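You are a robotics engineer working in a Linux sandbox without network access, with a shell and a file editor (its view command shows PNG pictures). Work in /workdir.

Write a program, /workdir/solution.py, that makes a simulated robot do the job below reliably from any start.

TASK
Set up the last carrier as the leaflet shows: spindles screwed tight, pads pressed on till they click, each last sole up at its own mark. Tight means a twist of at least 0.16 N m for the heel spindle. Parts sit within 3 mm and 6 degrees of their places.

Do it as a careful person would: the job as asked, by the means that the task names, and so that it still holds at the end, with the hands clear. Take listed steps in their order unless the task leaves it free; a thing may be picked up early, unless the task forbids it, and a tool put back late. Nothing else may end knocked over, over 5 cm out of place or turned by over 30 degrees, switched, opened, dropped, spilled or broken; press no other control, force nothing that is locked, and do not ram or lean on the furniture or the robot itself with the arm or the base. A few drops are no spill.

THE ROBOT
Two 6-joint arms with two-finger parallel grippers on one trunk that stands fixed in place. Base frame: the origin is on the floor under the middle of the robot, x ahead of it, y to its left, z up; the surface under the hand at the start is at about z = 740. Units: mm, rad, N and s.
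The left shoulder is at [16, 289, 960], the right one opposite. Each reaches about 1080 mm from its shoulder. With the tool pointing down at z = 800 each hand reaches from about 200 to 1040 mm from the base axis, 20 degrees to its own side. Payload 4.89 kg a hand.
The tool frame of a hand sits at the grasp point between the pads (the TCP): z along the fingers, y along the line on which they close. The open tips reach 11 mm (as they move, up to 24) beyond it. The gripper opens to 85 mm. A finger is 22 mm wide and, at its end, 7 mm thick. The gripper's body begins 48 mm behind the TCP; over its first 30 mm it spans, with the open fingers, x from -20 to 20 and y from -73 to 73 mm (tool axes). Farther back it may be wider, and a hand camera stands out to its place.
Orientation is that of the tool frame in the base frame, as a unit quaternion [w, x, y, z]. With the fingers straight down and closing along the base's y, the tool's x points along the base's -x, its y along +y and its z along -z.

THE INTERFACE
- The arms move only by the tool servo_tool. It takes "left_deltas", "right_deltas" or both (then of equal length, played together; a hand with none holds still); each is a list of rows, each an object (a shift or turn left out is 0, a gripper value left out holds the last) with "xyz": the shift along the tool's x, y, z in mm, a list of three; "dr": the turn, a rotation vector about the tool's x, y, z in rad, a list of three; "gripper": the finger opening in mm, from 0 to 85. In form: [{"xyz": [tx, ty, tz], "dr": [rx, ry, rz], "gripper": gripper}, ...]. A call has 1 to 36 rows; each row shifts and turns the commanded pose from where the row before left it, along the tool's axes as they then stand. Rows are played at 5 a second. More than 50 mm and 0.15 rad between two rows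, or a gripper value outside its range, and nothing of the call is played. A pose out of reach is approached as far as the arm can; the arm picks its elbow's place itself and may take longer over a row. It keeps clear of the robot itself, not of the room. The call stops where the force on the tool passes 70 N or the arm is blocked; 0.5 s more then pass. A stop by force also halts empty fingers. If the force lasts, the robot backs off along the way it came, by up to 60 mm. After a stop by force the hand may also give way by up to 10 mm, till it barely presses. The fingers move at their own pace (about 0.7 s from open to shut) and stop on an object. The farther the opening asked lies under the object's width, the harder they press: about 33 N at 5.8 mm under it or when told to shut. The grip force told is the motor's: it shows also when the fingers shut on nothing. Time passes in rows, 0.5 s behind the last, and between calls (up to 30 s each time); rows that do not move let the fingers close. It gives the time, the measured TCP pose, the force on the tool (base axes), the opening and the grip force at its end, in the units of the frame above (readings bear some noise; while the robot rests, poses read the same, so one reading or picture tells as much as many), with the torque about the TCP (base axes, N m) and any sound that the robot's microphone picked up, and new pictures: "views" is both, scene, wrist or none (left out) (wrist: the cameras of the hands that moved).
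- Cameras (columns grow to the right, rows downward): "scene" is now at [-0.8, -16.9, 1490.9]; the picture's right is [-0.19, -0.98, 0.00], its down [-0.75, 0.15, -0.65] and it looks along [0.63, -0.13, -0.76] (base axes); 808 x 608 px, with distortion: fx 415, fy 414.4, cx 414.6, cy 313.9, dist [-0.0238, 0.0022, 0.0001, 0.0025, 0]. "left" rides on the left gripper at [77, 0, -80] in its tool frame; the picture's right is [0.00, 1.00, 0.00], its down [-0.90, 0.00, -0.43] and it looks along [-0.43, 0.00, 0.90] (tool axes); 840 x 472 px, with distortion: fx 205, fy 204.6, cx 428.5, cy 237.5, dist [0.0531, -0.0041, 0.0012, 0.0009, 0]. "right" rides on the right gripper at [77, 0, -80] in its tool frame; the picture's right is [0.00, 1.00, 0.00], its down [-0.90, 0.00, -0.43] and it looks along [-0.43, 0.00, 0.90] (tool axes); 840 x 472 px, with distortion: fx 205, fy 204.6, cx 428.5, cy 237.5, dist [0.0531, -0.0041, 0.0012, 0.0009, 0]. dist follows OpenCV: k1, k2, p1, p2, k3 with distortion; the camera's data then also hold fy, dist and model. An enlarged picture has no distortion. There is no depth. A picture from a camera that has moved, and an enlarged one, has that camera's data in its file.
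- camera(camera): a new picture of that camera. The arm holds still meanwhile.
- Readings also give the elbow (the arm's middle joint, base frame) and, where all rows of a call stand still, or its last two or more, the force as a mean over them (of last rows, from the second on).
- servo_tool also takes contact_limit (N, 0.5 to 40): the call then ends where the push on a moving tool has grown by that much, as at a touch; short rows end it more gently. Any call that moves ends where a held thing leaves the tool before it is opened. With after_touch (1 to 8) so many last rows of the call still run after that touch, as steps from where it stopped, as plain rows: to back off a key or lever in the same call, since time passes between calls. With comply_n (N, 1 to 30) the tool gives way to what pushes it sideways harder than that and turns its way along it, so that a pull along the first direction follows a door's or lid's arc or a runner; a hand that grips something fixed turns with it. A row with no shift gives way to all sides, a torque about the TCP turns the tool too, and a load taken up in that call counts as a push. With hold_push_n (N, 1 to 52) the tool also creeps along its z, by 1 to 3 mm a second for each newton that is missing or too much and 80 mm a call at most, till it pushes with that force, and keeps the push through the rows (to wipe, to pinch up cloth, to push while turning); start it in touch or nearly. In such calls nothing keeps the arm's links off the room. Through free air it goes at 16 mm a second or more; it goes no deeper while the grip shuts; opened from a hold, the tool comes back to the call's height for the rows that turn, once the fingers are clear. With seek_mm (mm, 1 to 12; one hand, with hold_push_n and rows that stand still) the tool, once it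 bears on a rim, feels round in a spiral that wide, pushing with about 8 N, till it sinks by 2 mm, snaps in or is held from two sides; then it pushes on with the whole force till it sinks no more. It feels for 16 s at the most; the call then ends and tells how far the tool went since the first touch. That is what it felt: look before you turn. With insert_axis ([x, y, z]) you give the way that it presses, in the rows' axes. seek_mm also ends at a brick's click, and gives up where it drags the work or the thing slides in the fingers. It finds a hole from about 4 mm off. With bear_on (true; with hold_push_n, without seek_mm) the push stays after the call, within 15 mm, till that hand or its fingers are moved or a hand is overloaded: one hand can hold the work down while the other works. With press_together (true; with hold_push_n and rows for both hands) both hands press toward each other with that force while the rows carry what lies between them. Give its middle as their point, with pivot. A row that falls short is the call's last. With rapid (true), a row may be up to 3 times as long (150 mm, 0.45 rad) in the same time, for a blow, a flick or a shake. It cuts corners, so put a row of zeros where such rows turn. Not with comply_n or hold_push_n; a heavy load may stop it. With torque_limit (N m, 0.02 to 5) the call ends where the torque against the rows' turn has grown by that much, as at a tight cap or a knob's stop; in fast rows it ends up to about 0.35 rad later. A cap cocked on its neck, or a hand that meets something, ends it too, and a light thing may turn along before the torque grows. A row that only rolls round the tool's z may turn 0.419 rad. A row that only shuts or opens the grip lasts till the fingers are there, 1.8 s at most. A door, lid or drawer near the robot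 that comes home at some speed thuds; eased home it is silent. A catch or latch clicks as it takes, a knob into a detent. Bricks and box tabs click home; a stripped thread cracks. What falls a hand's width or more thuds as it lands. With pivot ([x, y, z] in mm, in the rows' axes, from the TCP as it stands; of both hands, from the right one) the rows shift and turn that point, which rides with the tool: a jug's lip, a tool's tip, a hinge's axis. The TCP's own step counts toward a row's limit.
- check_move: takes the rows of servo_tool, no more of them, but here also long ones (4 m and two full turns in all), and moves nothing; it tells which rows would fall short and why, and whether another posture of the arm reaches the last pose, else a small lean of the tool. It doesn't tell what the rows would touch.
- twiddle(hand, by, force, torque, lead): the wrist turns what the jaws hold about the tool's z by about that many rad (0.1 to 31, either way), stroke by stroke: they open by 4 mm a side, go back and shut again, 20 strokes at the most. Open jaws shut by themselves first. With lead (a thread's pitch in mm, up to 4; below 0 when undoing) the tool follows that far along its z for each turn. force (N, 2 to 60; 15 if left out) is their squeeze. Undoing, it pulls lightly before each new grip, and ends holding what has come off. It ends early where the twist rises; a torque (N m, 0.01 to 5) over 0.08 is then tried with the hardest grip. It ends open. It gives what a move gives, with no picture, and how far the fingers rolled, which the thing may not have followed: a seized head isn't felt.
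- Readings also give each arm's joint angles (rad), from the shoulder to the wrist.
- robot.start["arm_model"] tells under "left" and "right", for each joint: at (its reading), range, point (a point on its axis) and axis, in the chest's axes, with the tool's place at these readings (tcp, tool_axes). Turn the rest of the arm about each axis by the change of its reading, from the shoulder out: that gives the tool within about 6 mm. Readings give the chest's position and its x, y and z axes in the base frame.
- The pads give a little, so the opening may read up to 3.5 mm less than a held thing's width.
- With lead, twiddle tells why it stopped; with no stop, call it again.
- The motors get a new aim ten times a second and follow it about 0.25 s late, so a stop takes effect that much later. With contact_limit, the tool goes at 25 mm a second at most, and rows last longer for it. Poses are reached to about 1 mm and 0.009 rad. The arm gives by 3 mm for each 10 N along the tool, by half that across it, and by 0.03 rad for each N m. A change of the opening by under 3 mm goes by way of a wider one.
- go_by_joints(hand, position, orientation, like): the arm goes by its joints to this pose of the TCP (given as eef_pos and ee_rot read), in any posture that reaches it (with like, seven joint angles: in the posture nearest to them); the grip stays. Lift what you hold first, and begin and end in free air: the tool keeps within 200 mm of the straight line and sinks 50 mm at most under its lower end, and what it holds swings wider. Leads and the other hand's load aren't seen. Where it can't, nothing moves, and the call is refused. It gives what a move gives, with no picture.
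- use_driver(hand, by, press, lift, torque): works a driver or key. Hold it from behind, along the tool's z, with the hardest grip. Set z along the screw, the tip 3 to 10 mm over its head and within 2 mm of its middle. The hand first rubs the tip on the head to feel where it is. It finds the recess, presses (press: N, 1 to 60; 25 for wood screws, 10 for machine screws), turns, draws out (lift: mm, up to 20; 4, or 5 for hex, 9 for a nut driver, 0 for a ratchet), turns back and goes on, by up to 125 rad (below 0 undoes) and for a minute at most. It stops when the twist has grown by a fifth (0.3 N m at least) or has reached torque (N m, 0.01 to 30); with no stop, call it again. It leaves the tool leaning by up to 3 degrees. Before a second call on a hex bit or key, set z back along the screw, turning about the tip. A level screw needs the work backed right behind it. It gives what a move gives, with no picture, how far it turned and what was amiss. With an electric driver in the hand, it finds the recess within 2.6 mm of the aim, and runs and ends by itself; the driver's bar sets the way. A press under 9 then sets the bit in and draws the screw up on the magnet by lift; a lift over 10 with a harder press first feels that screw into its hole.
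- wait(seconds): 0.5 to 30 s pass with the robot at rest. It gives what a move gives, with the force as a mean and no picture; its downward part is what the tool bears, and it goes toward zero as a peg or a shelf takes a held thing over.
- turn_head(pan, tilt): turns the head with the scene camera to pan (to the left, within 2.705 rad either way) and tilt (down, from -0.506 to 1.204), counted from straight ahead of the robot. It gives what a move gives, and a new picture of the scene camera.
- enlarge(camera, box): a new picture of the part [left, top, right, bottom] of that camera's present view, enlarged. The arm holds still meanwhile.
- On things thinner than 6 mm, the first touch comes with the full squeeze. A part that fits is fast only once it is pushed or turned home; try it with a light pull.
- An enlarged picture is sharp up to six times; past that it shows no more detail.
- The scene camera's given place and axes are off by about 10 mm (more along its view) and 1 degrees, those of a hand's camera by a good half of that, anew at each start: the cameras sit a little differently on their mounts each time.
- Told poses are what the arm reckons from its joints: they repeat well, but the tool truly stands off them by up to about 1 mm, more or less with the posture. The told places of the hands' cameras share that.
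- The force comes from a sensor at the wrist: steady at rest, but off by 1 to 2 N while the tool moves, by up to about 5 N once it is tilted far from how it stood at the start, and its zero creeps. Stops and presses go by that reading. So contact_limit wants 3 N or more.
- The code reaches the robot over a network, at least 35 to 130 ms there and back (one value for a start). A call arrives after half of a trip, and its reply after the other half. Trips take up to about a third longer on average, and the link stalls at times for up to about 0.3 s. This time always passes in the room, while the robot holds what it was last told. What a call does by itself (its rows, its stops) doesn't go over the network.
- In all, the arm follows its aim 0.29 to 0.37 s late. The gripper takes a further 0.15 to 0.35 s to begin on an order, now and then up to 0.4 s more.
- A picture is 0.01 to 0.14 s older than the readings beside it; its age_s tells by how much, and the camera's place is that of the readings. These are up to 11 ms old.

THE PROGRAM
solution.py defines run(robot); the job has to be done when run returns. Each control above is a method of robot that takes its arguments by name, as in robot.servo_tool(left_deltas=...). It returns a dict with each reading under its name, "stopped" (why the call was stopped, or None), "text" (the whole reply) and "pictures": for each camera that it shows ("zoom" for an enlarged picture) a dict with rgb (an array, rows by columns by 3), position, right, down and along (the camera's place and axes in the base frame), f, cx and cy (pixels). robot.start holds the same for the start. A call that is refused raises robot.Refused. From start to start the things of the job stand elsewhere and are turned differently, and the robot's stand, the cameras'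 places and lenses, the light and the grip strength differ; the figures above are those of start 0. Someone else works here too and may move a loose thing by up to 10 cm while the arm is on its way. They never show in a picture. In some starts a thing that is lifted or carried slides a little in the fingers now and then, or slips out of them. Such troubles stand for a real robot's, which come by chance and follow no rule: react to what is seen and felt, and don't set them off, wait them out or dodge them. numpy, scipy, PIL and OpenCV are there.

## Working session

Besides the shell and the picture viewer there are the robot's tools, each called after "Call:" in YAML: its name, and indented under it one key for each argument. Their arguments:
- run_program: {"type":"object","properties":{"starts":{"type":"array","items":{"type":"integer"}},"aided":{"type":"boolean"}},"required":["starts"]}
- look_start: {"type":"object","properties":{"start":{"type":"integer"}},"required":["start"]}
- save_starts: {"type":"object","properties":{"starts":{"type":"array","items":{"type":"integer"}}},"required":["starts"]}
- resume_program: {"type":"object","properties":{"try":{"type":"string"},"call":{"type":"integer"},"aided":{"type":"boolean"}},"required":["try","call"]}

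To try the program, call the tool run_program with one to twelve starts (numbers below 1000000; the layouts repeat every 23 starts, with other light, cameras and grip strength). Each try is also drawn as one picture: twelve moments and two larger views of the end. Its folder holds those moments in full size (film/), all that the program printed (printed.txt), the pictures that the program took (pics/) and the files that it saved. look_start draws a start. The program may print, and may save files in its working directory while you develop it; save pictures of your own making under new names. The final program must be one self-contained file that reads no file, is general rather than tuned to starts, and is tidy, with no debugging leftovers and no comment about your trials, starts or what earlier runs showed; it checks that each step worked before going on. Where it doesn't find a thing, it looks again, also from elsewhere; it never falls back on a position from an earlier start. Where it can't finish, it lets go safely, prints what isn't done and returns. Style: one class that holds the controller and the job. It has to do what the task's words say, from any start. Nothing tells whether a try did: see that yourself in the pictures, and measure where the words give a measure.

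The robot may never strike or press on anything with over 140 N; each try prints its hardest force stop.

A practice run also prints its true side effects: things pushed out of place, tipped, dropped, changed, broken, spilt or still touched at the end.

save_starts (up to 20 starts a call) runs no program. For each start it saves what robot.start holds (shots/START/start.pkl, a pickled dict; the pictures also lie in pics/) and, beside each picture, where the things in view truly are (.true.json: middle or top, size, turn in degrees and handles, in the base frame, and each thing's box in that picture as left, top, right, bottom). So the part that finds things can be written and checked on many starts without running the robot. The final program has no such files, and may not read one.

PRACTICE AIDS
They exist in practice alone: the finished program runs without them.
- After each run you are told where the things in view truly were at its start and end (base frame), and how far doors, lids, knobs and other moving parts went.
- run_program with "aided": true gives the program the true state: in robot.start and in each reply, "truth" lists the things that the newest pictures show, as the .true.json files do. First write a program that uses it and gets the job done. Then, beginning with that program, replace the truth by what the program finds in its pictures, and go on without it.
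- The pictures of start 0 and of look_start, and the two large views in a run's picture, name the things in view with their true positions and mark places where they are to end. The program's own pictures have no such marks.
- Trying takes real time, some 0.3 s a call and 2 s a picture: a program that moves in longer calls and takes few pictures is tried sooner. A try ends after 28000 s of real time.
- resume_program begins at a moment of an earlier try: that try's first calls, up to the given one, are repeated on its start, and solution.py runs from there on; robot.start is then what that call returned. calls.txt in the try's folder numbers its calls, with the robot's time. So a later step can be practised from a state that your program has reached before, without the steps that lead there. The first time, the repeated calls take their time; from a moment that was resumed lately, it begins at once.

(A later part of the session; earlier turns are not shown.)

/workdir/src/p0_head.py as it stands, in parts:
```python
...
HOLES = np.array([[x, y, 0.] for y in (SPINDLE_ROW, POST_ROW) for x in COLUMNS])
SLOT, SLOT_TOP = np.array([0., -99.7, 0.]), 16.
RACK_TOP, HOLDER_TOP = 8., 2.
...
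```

```bash
cd /workdir && ./lg 023_start6 250 258 | cut -c1-200; ./lg 023_start7 58 76 | cut -c1-200
```

```text
250 slot_in/feel r 4 {4.0} [4.7 -99.7 64.1] F [-1.1 0.3 0.3] w 4.0 20.4 TOUCH4 
251 slot_in/move r 4 [5.1 -98.1 67.2] F [-1.3 -0.6 -0.4] w 4.0 20.3
252 slot_in/feel r 7 {4.0} [4.6 -99.0 64.1] F [-0.8 -0.3 0.4] w 4.0 20.4 TOUCH7 
253 slot_in/move r 4 [5.0 -100.9 66.7] F [-0.8 -0.1 -0.6] w 4.0 20.4
254 slot_in/feel r 6 {4.0} [4.8 -101.6 64.0] F [-0.7 0 3.2] w 4.0 19.8
255 slot_in/move r 5 [4.7 -98.2 64.4] F [-0.9 -0.4 -0.3] w 4.0 20.7
256 slot_in/feel r 4 {4.0} [4.9 -97.3 61.7] F [-1.1 -0.6 -0.3] w 4.0 19.8
257 slot_in/feel r 10 {3.5} [8.4 -97.5 61.7] F [-2.5 -0.2 -0.2] w 4.0 19.8 TOUCH9 
258 slot_in/feel r 8 {6} [1.0 -97.5 59.6] F [-2.3 0.5 -0.8] w 4.0 20.1
58 look left borne_out/view_from_above
58 BORNE post True [379.72 -181.78 43.5] [380.05 -181.66 43.49] [0 0 1] 0.83
 fit settle last 0.41 [-409.85 4.07 19.54] moved [-3.86 0.74 -0.06] [0.01 -0.01 0]
 fit settle last 0.66 [280.32 5.2 18.82] moved [0.42 0.68 -0.79] [-0.01 0 0]
 fit settle last 0.33 [410.28 5.94 19.49] moved [-0.2 0.29 -0.1] [0.01 0.01 0.01]
 fit settle last 0.69 [-280.48 5.33 18.67] moved [-3.57 0.54 -0.92] [0 0 0.02]
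SAVED 0 at call 58
60 travel/move l 15 [-7.8 -253.5 120.7] F [0.8 -2.3 -0.2] w 21.6 0.0
61 look left approach/view_of
63 travel/move l 4 [-6.9 -183.4 119.5] F [0.6 -0.5 0.1] w 21.6 0.0
64 look left approach/view_of
 fit settle tag 0.85 [0.48 -182.75 1.99] moved [1.4 0.23 -0.01] [0 0 0.01]
65 approach/move l 6 [-6.1 -182.8 82.5] F [0.5 -1.6 0.2] w 21.6 0.0
66 pick/feel l 10 {7} [-6.3 -182.8 34.4] F [0.9 -0.6 0.5] w 21.6 0.1
67 pick/move l 3 [-5.4 -182.4 34.5] F [0.8 -1.1 1] w 21.6 0.1
68 take/fingers l 2 [-5.4 -182.4 34.5] F [0.9 -1.3 1] w 4.0 33.4
69 rise/move l 7 [-5.5 -182.3 70.8] F [0.7 -1.5 -0.2] w 4.0 34.2
71 travel/move l 4 [-51.3 -178.3 87.0] F [1.2 -1.7 0.3] w 4.0 33.9
72 look left drop_in/line_up
73 line_up/move l 5 [-5.8 -178.2 86.8] F [0.8 -1.6 0] w 4.0 33.8
74 line_up/feel l 7 {6} [-6.1 -178.3 53.6] F [0.9 -1.3 0.2] w 4.0 33.6
75 drop_in/feel l 13 {4} [-5.8 -177.9 46.4] F [1.6 -0.9 1] w 4.0 34.2 TOUCH7 
76 slot_in/move l 7 [-9.1 -183.1 50.5] F [1.3 -1.9 -0.2] w 4.0 33.8
```

```bash
cd /workdir && sed -i 's/SLOT, SLOT_TOP = np.array(\[0., -99.7, 0.\]), 16./SLOT, SLOT_TOP = np.array([0., -99.1, 0.]), 16./' src/p0_head.py && grep -n "^SLOT" src/p0_head.py && ./build.sh dev/d5.py && df -h /workdir | tail -1 && du -sh runs
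```

```text
42:SLOT, SLOT_TOP = np.array([0., -99.1, 0.]), 16.
2127 solution.py
/dev/vda        252G  7.5G   74G  10% /
5.8G	runs
```

Call:
run_program:
  starts: [23,25,26,27,28,29,30,32,33,34]
  aided: true

```text
start 23: the program ran to its end; ended at 1711 s after 873 calls; force stops 0; side effects: none; picture: runs/024_start23/film.png
truly, at the start (base frame, mm): carrier plate middle [760.0, -146.0, 763.0], turned -134.0 degrees; toe post middle [448.0, -204.0, 799.0], turned -134.0 degrees; left-foot yellow last middle [960.0, 51.0, 779.0], turned -52.0 degrees; toe post middle [406.0, -247.0, 799.0], turned -134.0 degrees; right-foot yellow last middle [476.0, -442.0, 779.0], turned -37.0 degrees; toe post middle [364.0, -290.0, 799.0], turned -134.0 degrees; left-foot blue last middle [1050.0, 144.0, 779.0], turned -52.0 degrees; toe post middle [322.0, -333.0, 799.0], turned -134.0 degrees; right-foot blue last middle [567.0, -349.0, 779.0], turned -37.0 degrees; lot tag middle [630.0, -18.0, 774.0], turned -134.0 degrees; heel spindle middle [938.0, 296.0, 800.0], turned -134.0 degrees; toe pad middle [760.0, 144.0, 757.0], turned 146.0 degrees; heel spindle middle [896.0, 253.0, 800.0], turned -134.0 degrees; toe pad middle [699.0, 83.0, 757.0], turned -12.0 degrees; heel spindle middle [854.0, 210.0, 800.0], turned -134.0 degrees; toe pad middle [488.0, -103.0, 754.0], turned -82.0 degrees
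truly, at the end (base frame, mm): carrier plate middle [759.0, -146.0, 763.0], turned -134.0 degrees; toe post middle [706.0, -312.0, 791.0], turned 151.0 degrees; left-foot yellow last middle [880.0, -44.0, 840.0], turned -44.0 degrees; toe post middle [925.0, -89.0, 791.0], turned 1.0 degrees; right-foot yellow last middle [807.0, -119.0, 840.0], turned -44.0 degrees; toe post middle [852.0, -163.0, 791.0], turned -119.0 degrees; left-foot blue last middle [737.0, -196.0, 840.0], turned -45.0 degrees; toe post middle [780.0, -238.0, 791.0], turned -120.0 degrees; right-foot blue last middle [663.0, -271.0, 840.0], turned -44.0 degrees; lot tag middle [689.0, -76.0, 788.0], turned -135.0 degrees; heel spindle middle [831.0, 2.0, 792.0], turned -53.0 degrees; toe pad middle [852.0, -163.0, 832.0], turned 131.0 degrees; heel spindle middle [613.0, -221.0, 792.0], turned -159.0 degrees; toe pad middle [780.0, -238.0, 832.0], turned -42.0 degrees; heel spindle middle [685.0, -146.0, 792.0], turned -54.0 degrees; toe pad middle [706.0, -312.0, 832.0], turned -151.0 degrees
[step 5 call 336: the right arm was stopped: stopped in row 19 (right hand): the held thing left the tool; the commanded pose is]
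[step 8 call 434: the post cannot be set in as it is held]
[step 8 call 436: the post cannot be set in as it is held]
[step 8 call 438: the post cannot be set in as it is held]
[step 17 call 771: the left arm did not get to its goal]
[step 17 call 775: the left arm did not get to its goal]
The carrier is set up.
clock 1711 wall 1919

start 25: the program ran to its end; ended at 1636 s after 810 calls; force stops 0; side effects: none; picture: runs/024_start25/film.png
truly, at the start (base frame, mm): carrier plate middle [690.0, -68.0, 763.0], turned -135.0 degrees; toe post middle [378.0, -123.0, 799.0], turned -135.0 degrees; left-foot yellow last middle [892.0, 127.0, 779.0], turned -53.0 degrees; toe post middle [335.0, -166.0, 799.0], turned -135.0 degrees; right-foot yellow last middle [403.0, -362.0, 779.0], turned -37.0 degrees; toe post middle [293.0, -208.0, 799.0], turned -135.0 degrees; left-foot blue last middle [984.0, 218.0, 779.0], turned -53.0 degrees; toe post middle [250.0, -250.0, 799.0], turned -135.0 degrees; right-foot blue last middle [496.0, -269.0, 779.0], turned -37.0 degrees; lot tag middle [561.0, 61.0, 774.0], turned -135.0 degrees; heel spindle middle [873.0, 372.0, 800.0], turned -135.0 degrees; toe pad middle [660.0, 206.0, 757.0], turned 66.0 degrees; heel spindle middle [830.0, 329.0, 800.0], turned -135.0 degrees; toe pad middle [681.0, 148.0, 757.0], turned 176.0 degrees; heel spindle middle [788.0, 287.0, 800.0], turned -135.0 degrees; toe pad middle [536.0, 4.0, 757.0], turned 124.0 degrees
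truly, at the end (base frame, mm): carrier plate middle [690.0, -68.0, 763.0], turned -135.0 degrees; toe post middle [635.0, -234.0, 791.0], turned -120.0 degrees; left-foot yellow last middle [811.0, 32.0, 840.0], turned -45.0 degrees; toe post middle [709.0, -161.0, 791.0], turned -120.0 degrees; right-foot yellow last middle [738.0, -42.0, 840.0], turned -45.0 degrees; toe post middle [782.0, -86.0, 791.0], turned -105.0 degrees; left-foot blue last middle [667.0, -118.0, 840.0], turned -45.0 degrees; toe post middle [856.0, -13.0, 791.0], turned -90.0 degrees; right-foot blue last middle [593.0, -192.0, 840.0], turned -45.0 degrees; lot tag middle [621.0, 2.0, 788.0], turned -135.0 degrees; heel spindle middle [690.0, 6.0, 792.0], turned -54.0 degrees; toe pad middle [782.0, -86.0, 832.0], turned 36.0 degrees; heel spindle middle [543.0, -141.0, 792.0], turned -159.0 degrees; toe pad middle [856.0, -13.0, 832.0], turned 175.0 degrees; heel spindle middle [616.0, -68.0, 792.0], turned -53.0 degrees; toe pad middle [709.0, -161.0, 832.0], turned 124.0 degrees
The carrier is set up.
clock 1636 wall 1846

start 26: the program ran to its end; ended at 4110 s after 2222 calls; force stops 0; side effects: none; picture: runs/024_start26/film.png
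truly, at the start (base frame, mm): carrier plate middle [832.0, -68.0, 763.0], turned -135.0 degrees; toe post middle [519.0, -123.0, 799.0], turned -135.0 degrees; left-foot yellow last middle [1033.0, 127.0, 779.0], turned -53.0 degrees; toe post middle [477.0, -166.0, 799.0], turned -135.0 degrees; right-foot yellow last middle [545.0, -362.0, 779.0], turned -37.0 degrees; toe post middle [434.0, -208.0, 799.0], turned -135.0 degrees; left-foot blue last middle [1125.0, 218.0, 779.0], turned -53.0 degrees; toe post middle [392.0, -250.0, 799.0], turned -135.0 degrees; right-foot blue last middle [637.0, -269.0, 779.0], turned -37.0 degrees; lot tag middle [703.0, 61.0, 774.0], turned -135.0 degrees; heel spindle middle [1014.0, 372.0, 800.0], turned -135.0 degrees; toe pad middle [868.0, 189.0, 757.0], turned -20.0 degrees; heel spindle middle [972.0, 329.0, 800.0], turned -135.0 degrees; toe pad middle [728.0, 114.0, 757.0], turned -30.0 degrees; heel spindle middle [929.0, 287.0, 800.0], turned -135.0 degrees; toe pad middle [663.0, 22.0, 757.0], turned 76.0 degrees
truly, at the end (base frame, mm): carrier plate middle [832.0, -68.0, 763.0], turned -135.0 degrees; toe post middle [924.0, -86.0, 791.0], turned -149.0 degrees; left-foot yellow last middle [540.0, -273.0, 776.0], turned -62.0 degrees; toe post middle [850.0, -160.0, 791.0], turned -139.0 degrees; right-foot yellow last middle [879.0, -42.0, 840.0], turned -45.0 degrees; toe post middle [777.0, -233.0, 791.0], turned -131.0 degrees; left-foot blue last middle [1125.0, 219.0, 779.0], turned -53.0 degrees; toe post middle [997.0, -12.0, 791.0], turned 105.0 degrees; right-foot blue last middle [734.0, -192.0, 840.0], turned -44.0 degrees; lot tag middle [762.0, 3.0, 788.0], turned -135.0 degrees; heel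 spindle middle [684.0, -141.0, 792.0], turned -173.0 degrees; toe pad middle [777.0, -233.0, 832.0], turned -95.0 degrees; heel spindle middle [758.0, -67.0, 792.0], turned -51.0 degrees; toe pad middle [924.0, -86.0, 832.0], turned -60.0 degrees; heel spindle middle [905.0, 79.0, 792.0], turned -96.0 degrees; toe pad middle [997.0, -12.0, 832.0], turned 46.0 degrees
[step 16 call 738: the last does not go on its spindle]
[step 16 call 751: the last cannot be set in as it is held]
[step 16 call 752: the last cannot be set in as it is held]
[step 16 call 1057: the last cannot be brought within reach]
[step 16 call 1345: the last cannot be brought within reach]
[step 16 call 1633: the last cannot be brought within reach]
[step 16 call 1921: the last cannot be brought within reach]
[step 16 call 2209: the last cannot be brought within reach]
Stopped because the last cannot be brought within reach. Not done: last 3, last 4, check at mark 1, check at mark 2, check at mark 3, check at mark 4.
clock 4110 wall 3570

start 27: the program ran to its end; ended at 1618 s after 836 calls; force stops 0; side effects: none; picture: runs/024_start27/film.png
truly, at the start (base frame, mm): carrier plate middle [765.0, -68.0, 763.0], turned -135.0 degrees; toe post middle [452.0, -124.0, 799.0], turned -135.0 degrees; left-foot yellow last middle [966.0, 127.0, 779.0], turned -53.0 degrees; toe post middle [410.0, -167.0, 799.0], turned -135.0 degrees; right-foot yellow last middle [479.0, -362.0, 779.0], turned -37.0 degrees; toe post middle [368.0, -209.0, 799.0], turned -135.0 degrees; left-foot blue last middle [1057.0, 219.0, 779.0], turned -53.0 degrees; toe post middle [325.0, -252.0, 799.0], turned -135.0 degrees; right-foot blue last middle [571.0, -270.0, 779.0], turned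 -37.0 degrees; lot tag middle [636.0, 60.0, 774.0], turned -135.0 degrees; heel spindle middle [946.0, 372.0, 800.0], turned -135.0 degrees; toe pad middle [728.0, 201.0, 757.0], turned -70.0 degrees; heel spindle middle [904.0, 330.0, 800.0], turned -135.0 degrees; toe pad middle [683.0, 104.0, 757.0], turned 172.0 degrees; heel spindle middle [861.0, 287.0, 800.0], turned -135.0 degrees; toe pad middle [647.0, 21.0, 757.0], turned -10.0 degrees
truly, at the end (base frame, mm): carrier plate middle [765.0, -68.0, 763.0], turned -135.0 degrees; toe post middle [858.0, -86.0, 791.0], turned -151.0 degrees; left-foot yellow last middle [886.0, 32.0, 840.0], turned -45.0 degrees; toe post middle [931.0, -12.0, 791.0], turned -30.0 degrees; right-foot yellow last middle [813.0, -42.0, 840.0], turned -43.0 degrees; toe post middle [784.0, -160.0, 791.0], turned -135.0 degrees; left-foot blue last middle [741.0, -118.0, 840.0], turned -46.0 degrees; toe post middle [711.0, -234.0, 791.0], turned -135.0 degrees; right-foot blue last middle [668.0, -192.0, 840.0], turned -44.0 degrees; lot tag middle [695.0, 2.0, 788.0], turned -135.0 degrees; heel spindle middle [838.0, 80.0, 792.0], turned -41.0 degrees; toe pad middle [711.0, -234.0, 832.0], turned -100.0 degrees; heel spindle middle [764.0, 6.0, 792.0], turned -53.0 degrees; toe pad middle [931.0, -12.0, 832.0], turned 172.0 degrees; heel spindle middle [618.0, -142.0, 792.0], turned -158.0 degrees; toe pad middle [858.0, -86.0, 832.0], turned -27.0 degrees
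[step 5 call 341: the post cannot be set in as it is held]
[step 5 call 343: the post cannot be set in as it is held]
[step 5 call 345: the post cannot be set in as it is held]
The carrier is set up.
clock 1618 wall 1849

start 28: the program ran to its end; ended at 902 s after 437 calls; force stops 0; side effects: none; picture: runs/024_start28/film.png
truly, at the start (base frame, mm): carrier plate middle [797.0, -104.0, 763.0], turned -135.0 degrees; toe post middle [484.0, -158.0, 799.0], turned -135.0 degrees; left-foot yellow last middle [998.0, 92.0, 779.0], turned -53.0 degrees; toe post middle [441.0, -201.0, 799.0], turned -135.0 degrees; right-foot yellow last middle [509.0, -397.0, 779.0], turned -37.0 degrees; toe post middle [399.0, -243.0, 799.0], turned -135.0 degrees; left-foot blue last middle [1090.0, 183.0, 779.0], turned -53.0 degrees; toe post middle [356.0, -286.0, 799.0], turned -135.0 degrees; right-foot blue last middle [602.0, -305.0, 779.0], turned -37.0 degrees; lot tag middle [668.0, 25.0, 774.0], turned -135.0 degrees; heel spindle middle [979.0, 337.0, 800.0], turned -135.0 degrees; toe pad middle [809.0, 134.0, 757.0], turned -81.0 degrees; heel spindle middle [936.0, 294.0, 800.0], turned -135.0 degrees; toe pad middle [737.0, 96.0, 757.0], turned -97.0 degrees; heel spindle middle [894.0, 252.0, 800.0], turned -135.0 degrees; toe pad middle [557.0, -48.0, 757.0], turned -128.0 degrees
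truly, at the end (base frame, mm): carrier plate middle [796.0, -103.0, 763.0], turned -135.0 degrees; toe post middle [483.0, -159.0, 799.0], turned -169.0 degrees; left-foot yellow last middle [998.0, 92.0, 779.0], turned -53.0 degrees; toe post middle [441.0, -201.0, 799.0], turned -135.0 degrees; right-foot yellow last middle [509.0, -397.0, 779.0], turned -37.0 degrees; toe post middle [399.0, -243.0, 799.0], turned -135.0 degrees; left-foot blue last middle [1089.0, 183.0, 779.0], turned -53.0 degrees; toe post middle [356.0, -286.0, 799.0], turned -135.0 degrees; right-foot blue last middle [601.0, -304.0, 779.0], turned -37.0 degrees; lot tag middle [667.0, 25.0, 774.0], turned -135.0 degrees; heel spindle middle [648.0, -177.0, 792.0], turned -175.0 degrees; toe pad middle [809.0, 134.0, 757.0], turned -81.0 degrees; heel spindle middle [722.0, -103.0, 792.0], turned -52.0 degrees; toe pad middle [737.0, 96.0, 757.0], turned -97.0 degrees; heel spindle middle [869.0, 44.0, 792.0], turned -96.0 degrees; toe pad middle [557.0, -48.0, 757.0], turned -128.0 degrees
[step 1 call 70: the left arm was stopped: stopped in row 7 (left hand): the held thing left the tool; the commanded pose is no]
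[step 5 call 391: the post cannot be set in as it is held]
[step 5 call 393: the post cannot be set in as it is held]
[step 5 call 395: the post cannot be set in as it is held]
[step 5 call 420: the post cannot be set in as it is held]
[step 5 call 422: the post cannot be set in as it is held]
Stopped because the post cannot be set in as it is held. Not done: toe post 1, toe post 2, toe post 3, toe post 4, toe pad 1, toe pad 2, toe pad 3, toe pad 4, lot tag, last 1, last 2, last 3, last 4, check at mark 1, check at mark 2, check at mark 3, check at mark 4.
clock 902 wall 1255

start 29: the program ran to its end; ended at 1505 s after 763 calls; force stops 0; side effects: none; picture: runs/024_start29/film.png
truly, at the start (base frame, mm): carrier plate middle [761.0, -68.0, 763.0], turned -135.0 degrees; toe post middle [448.0, -123.0, 799.0], turned -135.0 degrees; left-foot yellow last middle [963.0, 127.0, 779.0], turned -53.0 degrees; toe post middle [406.0, -166.0, 799.0], turned -135.0 degrees; right-foot yellow last middle [474.0, -362.0, 779.0], turned -37.0 degrees; toe post middle [363.0, -208.0, 799.0], turned -135.0 degrees; left-foot blue last middle [1054.0, 218.0, 779.0], turned -53.0 degrees; toe post middle [321.0, -250.0, 799.0], turned -135.0 degrees; right-foot blue last middle [566.0, -269.0, 779.0], turned -37.0 degrees; lot tag middle [632.0, 61.0, 774.0], turned -135.0 degrees; heel spindle middle [943.0, 372.0, 800.0], turned -135.0 degrees; toe pad middle [726.0, 193.0, 757.0], turned -138.0 degrees; heel spindle middle [901.0, 329.0, 800.0], turned -135.0 degrees; toe pad middle [694.0, 155.0, 757.0], turned 127.0 degrees; heel spindle middle [858.0, 287.0, 800.0], turned -135.0 degrees; toe pad middle [525.0, -11.0, 757.0], turned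 170.0 degrees
truly, at the end (base frame, mm): carrier plate middle [761.0, -68.0, 763.0], turned -135.0 degrees; toe post middle [853.0, -86.0, 791.0], turned -150.0 degrees; left-foot yellow last middle [882.0, 31.0, 840.0], turned -45.0 degrees; toe post middle [780.0, -160.0, 791.0], turned -150.0 degrees; right-foot yellow last middle [808.0, -42.0, 840.0], turned -45.0 degrees; left-foot blue last middle [737.0, -118.0, 840.0], turned -45.0 degrees; toe post middle [705.0, -234.0, 791.0], turned -135.0 degrees; right-foot blue last middle [664.0, -192.0, 840.0], turned -45.0 degrees; lot tag middle [690.0, 1.0, 788.0], turned -135.0 degrees; heel spindle middle [613.0, -141.0, 792.0], turned -156.0 degrees; toe pad middle [705.0, -234.0, 832.0], turned -168.0 degrees; heel spindle middle [760.0, 6.0, 792.0], turned -54.0 degrees; toe pad middle [927.0, -13.0, 832.0], turned 112.0 degrees; heel spindle middle [687.0, -68.0, 792.0], turned -158.0 degrees; toe pad middle [853.0, -86.0, 832.0], turned 155.0 degrees; heel spindle middle [834.0, 79.0, 792.0], turned -38.0 degrees
The carrier is set up.
clock 1505 wall 1770

start 30: the program ran to its end; ended at 1626 s after 790 calls; force stops 0; side effects: none; picture: runs/024_start30/film.png
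truly, at the start (base frame, mm): carrier plate middle [486.0, 490.0, 763.0], turned -90.0 degrees; toe post middle [304.0, 230.0, 799.0], turned -90.0 degrees; left-foot yellow last middle [491.0, 770.0, 779.0], turned -8.0 degrees; toe post middle [304.0, 170.0, 799.0], turned -90.0 degrees; right-foot yellow last middle [491.0, 80.0, 779.0], turned 8.0 degrees; toe post middle [304.0, 110.0, 799.0], turned -90.0 degrees; left-foot blue last middle [491.0, 900.0, 779.0], turned -8.0 degrees; toe post middle [304.0, 50.0, 799.0], turned -90.0 degrees; right-foot blue last middle [491.0, 210.0, 779.0], turned 8.0 degrees; lot tag middle [304.0, 490.0, 774.0], turned -90.0 degrees; heel spindle middle [304.0, 930.0, 800.0], turned -90.0 degrees; toe pad middle [290.0, 649.0, 757.0], turned -64.0 degrees; heel spindle middle [304.0, 870.0, 800.0], turned -90.0 degrees; toe pad middle [285.0, 597.0, 757.0], turned 175.0 degrees; heel spindle middle [304.0, 810.0, 800.0], turned -90.0 degrees; toe pad middle [289.0, 353.0, 757.0], turned -36.0 degrees
truly, at the end (base frame, mm): carrier plate middle [486.0, 490.0, 763.0], turned -90.0 degrees; toe post middle [565.0, 334.0, 791.0], turned 31.0 degrees; left-foot yellow last middle [501.0, 648.0, 840.0], turned 1.0 degrees; toe post middle [564.0, 437.0, 791.0], turned -45.0 degrees; right-foot yellow last middle [501.0, 542.0, 840.0], turned 0.0 degrees; toe post middle [564.0, 542.0, 791.0], turned -46.0 degrees; left-foot blue last middle [504.0, 438.0, 840.0], turned 0.0 degrees; toe post middle [564.0, 646.0, 791.0], turned -15.0 degrees; right-foot blue last middle [504.0, 334.0, 840.0], turned 0.0 degrees; lot tag middle [387.0, 489.0, 788.0], turned -90.0 degrees; heel spindle middle [433.0, 646.0, 792.0],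 turned 18.0 degrees; toe pad middle [564.0, 646.0, 832.0], turned -95.0 degrees; heel spindle middle [433.0, 542.0, 792.0], turned -112.0 degrees; toe pad middle [564.0, 542.0, 832.0], turned 146.0 degrees; heel spindle middle [433.0, 438.0, 792.0], turned -128.0 degrees; toe pad middle [565.0, 334.0, 832.0], turned -55.0 degrees
The carrier is set up.
clock 1626 wall 1862

start 32: the program ran to its end; ended at 1634 s after 835 calls; force stops 0; side effects: none; picture: runs/024_start32/film.png
truly, at the start (base frame, mm): carrier plate middle [726.0, -104.0, 763.0], turned -135.0 degrees; toe post middle [413.0, -158.0, 799.0], turned -135.0 degrees; left-foot yellow last middle [927.0, 91.0, 779.0], turned -53.0 degrees; toe post middle [370.0, -201.0, 799.0], turned -135.0 degrees; right-foot yellow last middle [439.0, -397.0, 779.0], turned -37.0 degrees; toe post middle [328.0, -243.0, 799.0], turned -135.0 degrees; left-foot blue last middle [1019.0, 183.0, 779.0], turned -53.0 degrees; toe post middle [286.0, -286.0, 799.0], turned -135.0 degrees; right-foot blue last middle [531.0, -305.0, 779.0], turned -37.0 degrees; lot tag middle [597.0, 25.0, 774.0], turned -135.0 degrees; heel spindle middle [908.0, 336.0, 800.0], turned -135.0 degrees; toe pad middle [724.0, 153.0, 757.0], turned -135.0 degrees; heel spindle middle [866.0, 294.0, 800.0], turned -135.0 degrees; toe pad middle [581.0, 70.0, 754.0], turned 107.0 degrees; heel spindle middle [823.0, 252.0, 800.0], turned -135.0 degrees; toe pad middle [561.0, -68.0, 757.0], turned 106.0 degrees
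truly, at the end (base frame, mm): carrier plate middle [726.0, -104.0, 763.0], turned -135.0 degrees; toe post middle [892.0, -49.0, 791.0], turned -135.0 degrees; left-foot yellow last middle [847.0, -4.0, 840.0], turned -45.0 degrees; toe post middle [819.0, -123.0, 791.0], turned -134.0 degrees; right-foot yellow last middle [773.0, -78.0, 840.0], turned -45.0 degrees; toe post middle [744.0, -196.0, 791.0], turned -135.0 degrees; left-foot blue last middle [702.0, -154.0, 840.0], turned -45.0 degrees; toe post middle [671.0, -270.0, 791.0], turned -90.0 degrees; right-foot blue last middle [628.0, -228.0, 840.0], turned -45.0 degrees; lot tag middle [657.0, -33.0, 788.0], turned -135.0 degrees; heel spindle middle [726.0, -30.0, 792.0], turned -52.0 degrees; toe pad middle [892.0, -49.0, 832.0], turned -150.0 degrees; heel spindle middle [579.0, -177.0, 792.0], turned -170.0 degrees; toe pad middle [744.0, -196.0, 832.0], turned 65.0 degrees; heel spindle middle [652.0, -103.0, 792.0], turned -76.0 degrees; toe pad middle [819.0, -123.0, 832.0], turned 91.0 degrees
[step 11 call 493: no pad can be brought there]
The carrier is set up.
clock 1634 wall 1886

start 33: the program ran to its end; ended at 9621 s after 5830 calls; force stops 0; side effects: none; picture: runs/024_start33/film.png
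truly, at the start (base frame, mm): carrier plate middle [832.0, -68.0, 763.0], turned -135.0 degrees; toe post middle [519.0, -123.0, 799.0], turned -135.0 degrees; left-foot yellow last middle [1033.0, 127.0, 779.0], turned -53.0 degrees; toe post middle [477.0, -165.0, 799.0], turned -135.0 degrees; right-foot yellow last middle [545.0, -362.0, 779.0], turned -37.0 degrees; toe post middle [434.0, -208.0, 799.0], turned -135.0 degrees; left-foot blue last middle [1125.0, 219.0, 779.0], turned -53.0 degrees; toe post middle [392.0, -250.0, 799.0], turned -135.0 degrees; right-foot blue last middle [637.0, -269.0, 779.0], turned -37.0 degrees; lot tag middle [703.0, 61.0, 774.0], turned -135.0 degrees; heel spindle middle [1014.0, 372.0, 800.0], turned -135.0 degrees; toe pad middle [776.0, 153.0, 757.0], turned -143.0 degrees; heel spindle middle [972.0, 330.0, 800.0], turned -135.0 degrees; toe pad middle [781.0, 84.0, 757.0], turned 168.0 degrees; heel spindle middle [929.0, 287.0, 800.0], turned -135.0 degrees; toe pad middle [614.0, -36.0, 757.0], turned -51.0 degrees
truly, at the end (base frame, mm): carrier plate middle [831.0, -68.0, 763.0], turned -135.0 degrees; toe post middle [923.0, -86.0, 791.0], turned -135.0 degrees; left-foot yellow last middle [534.0, -286.0, 777.0], turned -68.0 degrees; toe post middle [996.0, -13.0, 791.0], turned -12.0 degrees; right-foot yellow last middle [878.0, -43.0, 840.0], turned -45.0 degrees; toe post middle [850.0, -160.0, 791.0], turned -137.0 degrees; left-foot blue last middle [1125.0, 219.0, 779.0], turned -53.0 degrees; toe post middle [777.0, -233.0, 791.0], turned -139.0 degrees; right-foot blue last middle [734.0, -193.0, 840.0], turned -45.0 degrees; lot tag middle [761.0, 1.0, 788.0], turned -135.0 degrees;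 heel spindle middle [684.0, -142.0, 792.0], turned -174.0 degrees; toe pad middle [996.0, -13.0, 832.0], turned -143.0 degrees; heel spindle middle [757.0, -68.0, 792.0], turned -58.0 degrees; toe pad middle [923.0, -86.0, 832.0], turned -162.0 degrees; heel spindle middle [831.0, 6.0, 792.0], turned -53.0 degrees; toe pad middle [850.0, -160.0, 832.0], turned -66.0 degrees
[step 5 call 342: the post cannot be set in as it is held]
[step 5 call 344: the post cannot be set in as it is held]
[step 5 call 346: the post cannot be set in as it is held]
[step 16 call 682: the last cannot be set in as it is held]
[step 16 call 683: the last cannot be set in as it is held]
[step 16 call 684: the last cannot be set in as it is held]
[step 16 call 1769: the last cannot be brought within reach]
[step 16 call 2781: the last cannot be brought within reach]
[step 16 call 3793: the last cannot be brought within reach]
[step 16 call 4805: the last cannot be brought within reach]
[step 16 call 5817: the last cannot be brought within reach]
Stopped because the last cannot be brought within reach. Not done: last 3, last 4, check at mark 1, check at mark 2, check at mark 3, check at mark 4.
clock 9621 wall 7930

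start 34: the program ran to its end; ended at 1581 s after 805 calls; force stops 0; side effects: none; picture: runs/024_start34/film.png
truly, at the start (base frame, mm): carrier plate middle [726.0, -104.0, 763.0], turned -135.0 degrees; toe post middle [413.0, -158.0, 799.0], turned -135.0 degrees; left-foot yellow last middle [927.0, 91.0, 779.0], turned -53.0 degrees; toe post middle [370.0, -201.0, 799.0], turned -135.0 degrees; right-foot yellow last middle [439.0, -397.0, 779.0], turned -37.0 degrees; toe post middle [328.0, -243.0, 799.0], turned -135.0 degrees; left-foot blue last middle [1019.0, 183.0, 779.0], turned -53.0 degrees; toe post middle [286.0, -286.0, 799.0], turned -135.0 degrees; right-foot blue last middle [531.0, -305.0, 779.0], turned -37.0 degrees; lot tag middle [597.0, 25.0, 774.0], turned -135.0 degrees; heel spindle middle [908.0, 336.0, 800.0], turned -135.0 degrees; toe pad middle [764.0, 148.0, 757.0], turned -2.0 degrees; heel spindle middle [866.0, 294.0, 800.0], turned -135.0 degrees; toe pad middle [711.0, 120.0, 757.0], turned -168.0 degrees; heel spindle middle [823.0, 252.0, 800.0], turned -135.0 degrees; toe pad middle [540.0, -11.0, 757.0], turned -40.0 degrees
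truly, at the end (base frame, mm): carrier plate middle [725.0, -104.0, 763.0], turned -135.0 degrees; toe post middle [891.0, -49.0, 791.0], turned -135.0 degrees; left-foot yellow last middle [847.0, -4.0, 840.0], turned -45.0 degrees; toe post middle [818.0, -122.0, 791.0], turned -135.0 degrees; right-foot yellow last middle [772.0, -79.0, 840.0], turned -46.0 degrees; toe post middle [744.0, -196.0, 791.0], turned -135.0 degrees; left-foot blue last middle [702.0, -153.0, 840.0], turned -45.0 degrees; toe post middle [670.0, -270.0, 791.0], turned -89.0 degrees; right-foot blue last middle [627.0, -228.0, 840.0], turned -45.0 degrees; lot tag middle [655.0, -35.0, 788.0], turned -135.0 degrees; heel spindle middle [725.0, -30.0, 792.0], turned -174.0 degrees; toe pad middle [744.0, -196.0, 832.0], turned -32.0 degrees; heel spindle middle [798.0, 44.0, 792.0], turned -110.0 degrees; toe pad middle [818.0, -122.0, 832.0], turned 176.0 degrees; heel spindle middle [651.0, -103.0, 792.0], turned -68.0 degrees; toe pad middle [891.0, -49.0, 832.0], turned -56.0 degrees
The carrier is set up.
clock 1580 wall 1826
```

```bash
cd /workdir; ls; wc -l src/*; ls -d runs/* tries/* 2>/dev/null | tail -20; cat lg
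```

```text
__pycache__
build.sh
dev
job.py
k0.py
layout.py
lg
mont.py
pics
runs
shots
solution.py
src
start0
   324 src/p0_head.py
   293 src/p1_motion.py
   159 src/p2_vision.py
   119 src/p3_fit.py
   209 src/p4_survey.py
   540 src/p5_parts.py
   308 src/p6_lasts.py
    97 src/p7_job.py
     3 src/p9_end.py
  2052 total
runs/021_start6
runs/021_start8
runs/021_start9
runs/022_start11
runs/022_start2
runs/022_start5
runs/022_start6
runs/023_start2
runs/023_start6
runs/023_start7
runs/024_start23
runs/024_start25
runs/024_start26
runs/024_start27
runs/024_start28
runs/024_start29
runs/024_start30
runs/024_start32
runs/024_start33
runs/024_start34
#!/usr/bin/env python3
import sys,re
run,a,b=sys.argv[1],int(sys.argv[2]),int(sys.argv[3]); pat=sys.argv[4] if len(sys.argv)>4 else ''; mom=len(sys.argv)>5
n=0
for l in open(f'/workdir/runs/{run}/log.txt'):
    m=re.match(r'\s*[\d.]+ (\d+) ',l)
    if m: n=int(m.group(1))
    if not a<=n<=b or not re.match(r'\s*[\d.]+ ',l): continue
    if pat.startswith('!'):
        if re.search(pat[1:],l): continue
    elif pat and not re.search(pat,l): continue
    l=re.sub(r'^\s*[\d.]+ ','',l.rstrip()); l=re.sub(r'\w+/(\w+/\w+) ',r'\1 ',l)
    l=re.sub(r'stopped in row (\d+) \(\w+ hand\): the force on the tool changed by as much as was asked.*?(?=heard|the \w+ tool went|$)',r'TOUCH\1 ',l)
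    l=re.sub(r", 'insert_axis': \[.*?\]",'',l); l=l.replace("'contact_limit': ",'')
    if not mom: l=re.sub(r' M \[.*?\]','',l)
    l=re.sub(r'(-?\d+\.\d\d+)(?=[^\]]*\] F)',lambda m:f'{float(m.group(1)):.1f}',l)
    l=re.sub(r'-0\.(?=[ \]])','0',l); l=re.sub(r'(\d)\.(?=[ \]])',r'\1',l); l=re.sub(r' +',' ',l).replace('[ ','[').replace(' ]',']')
    print(l[:260])
```

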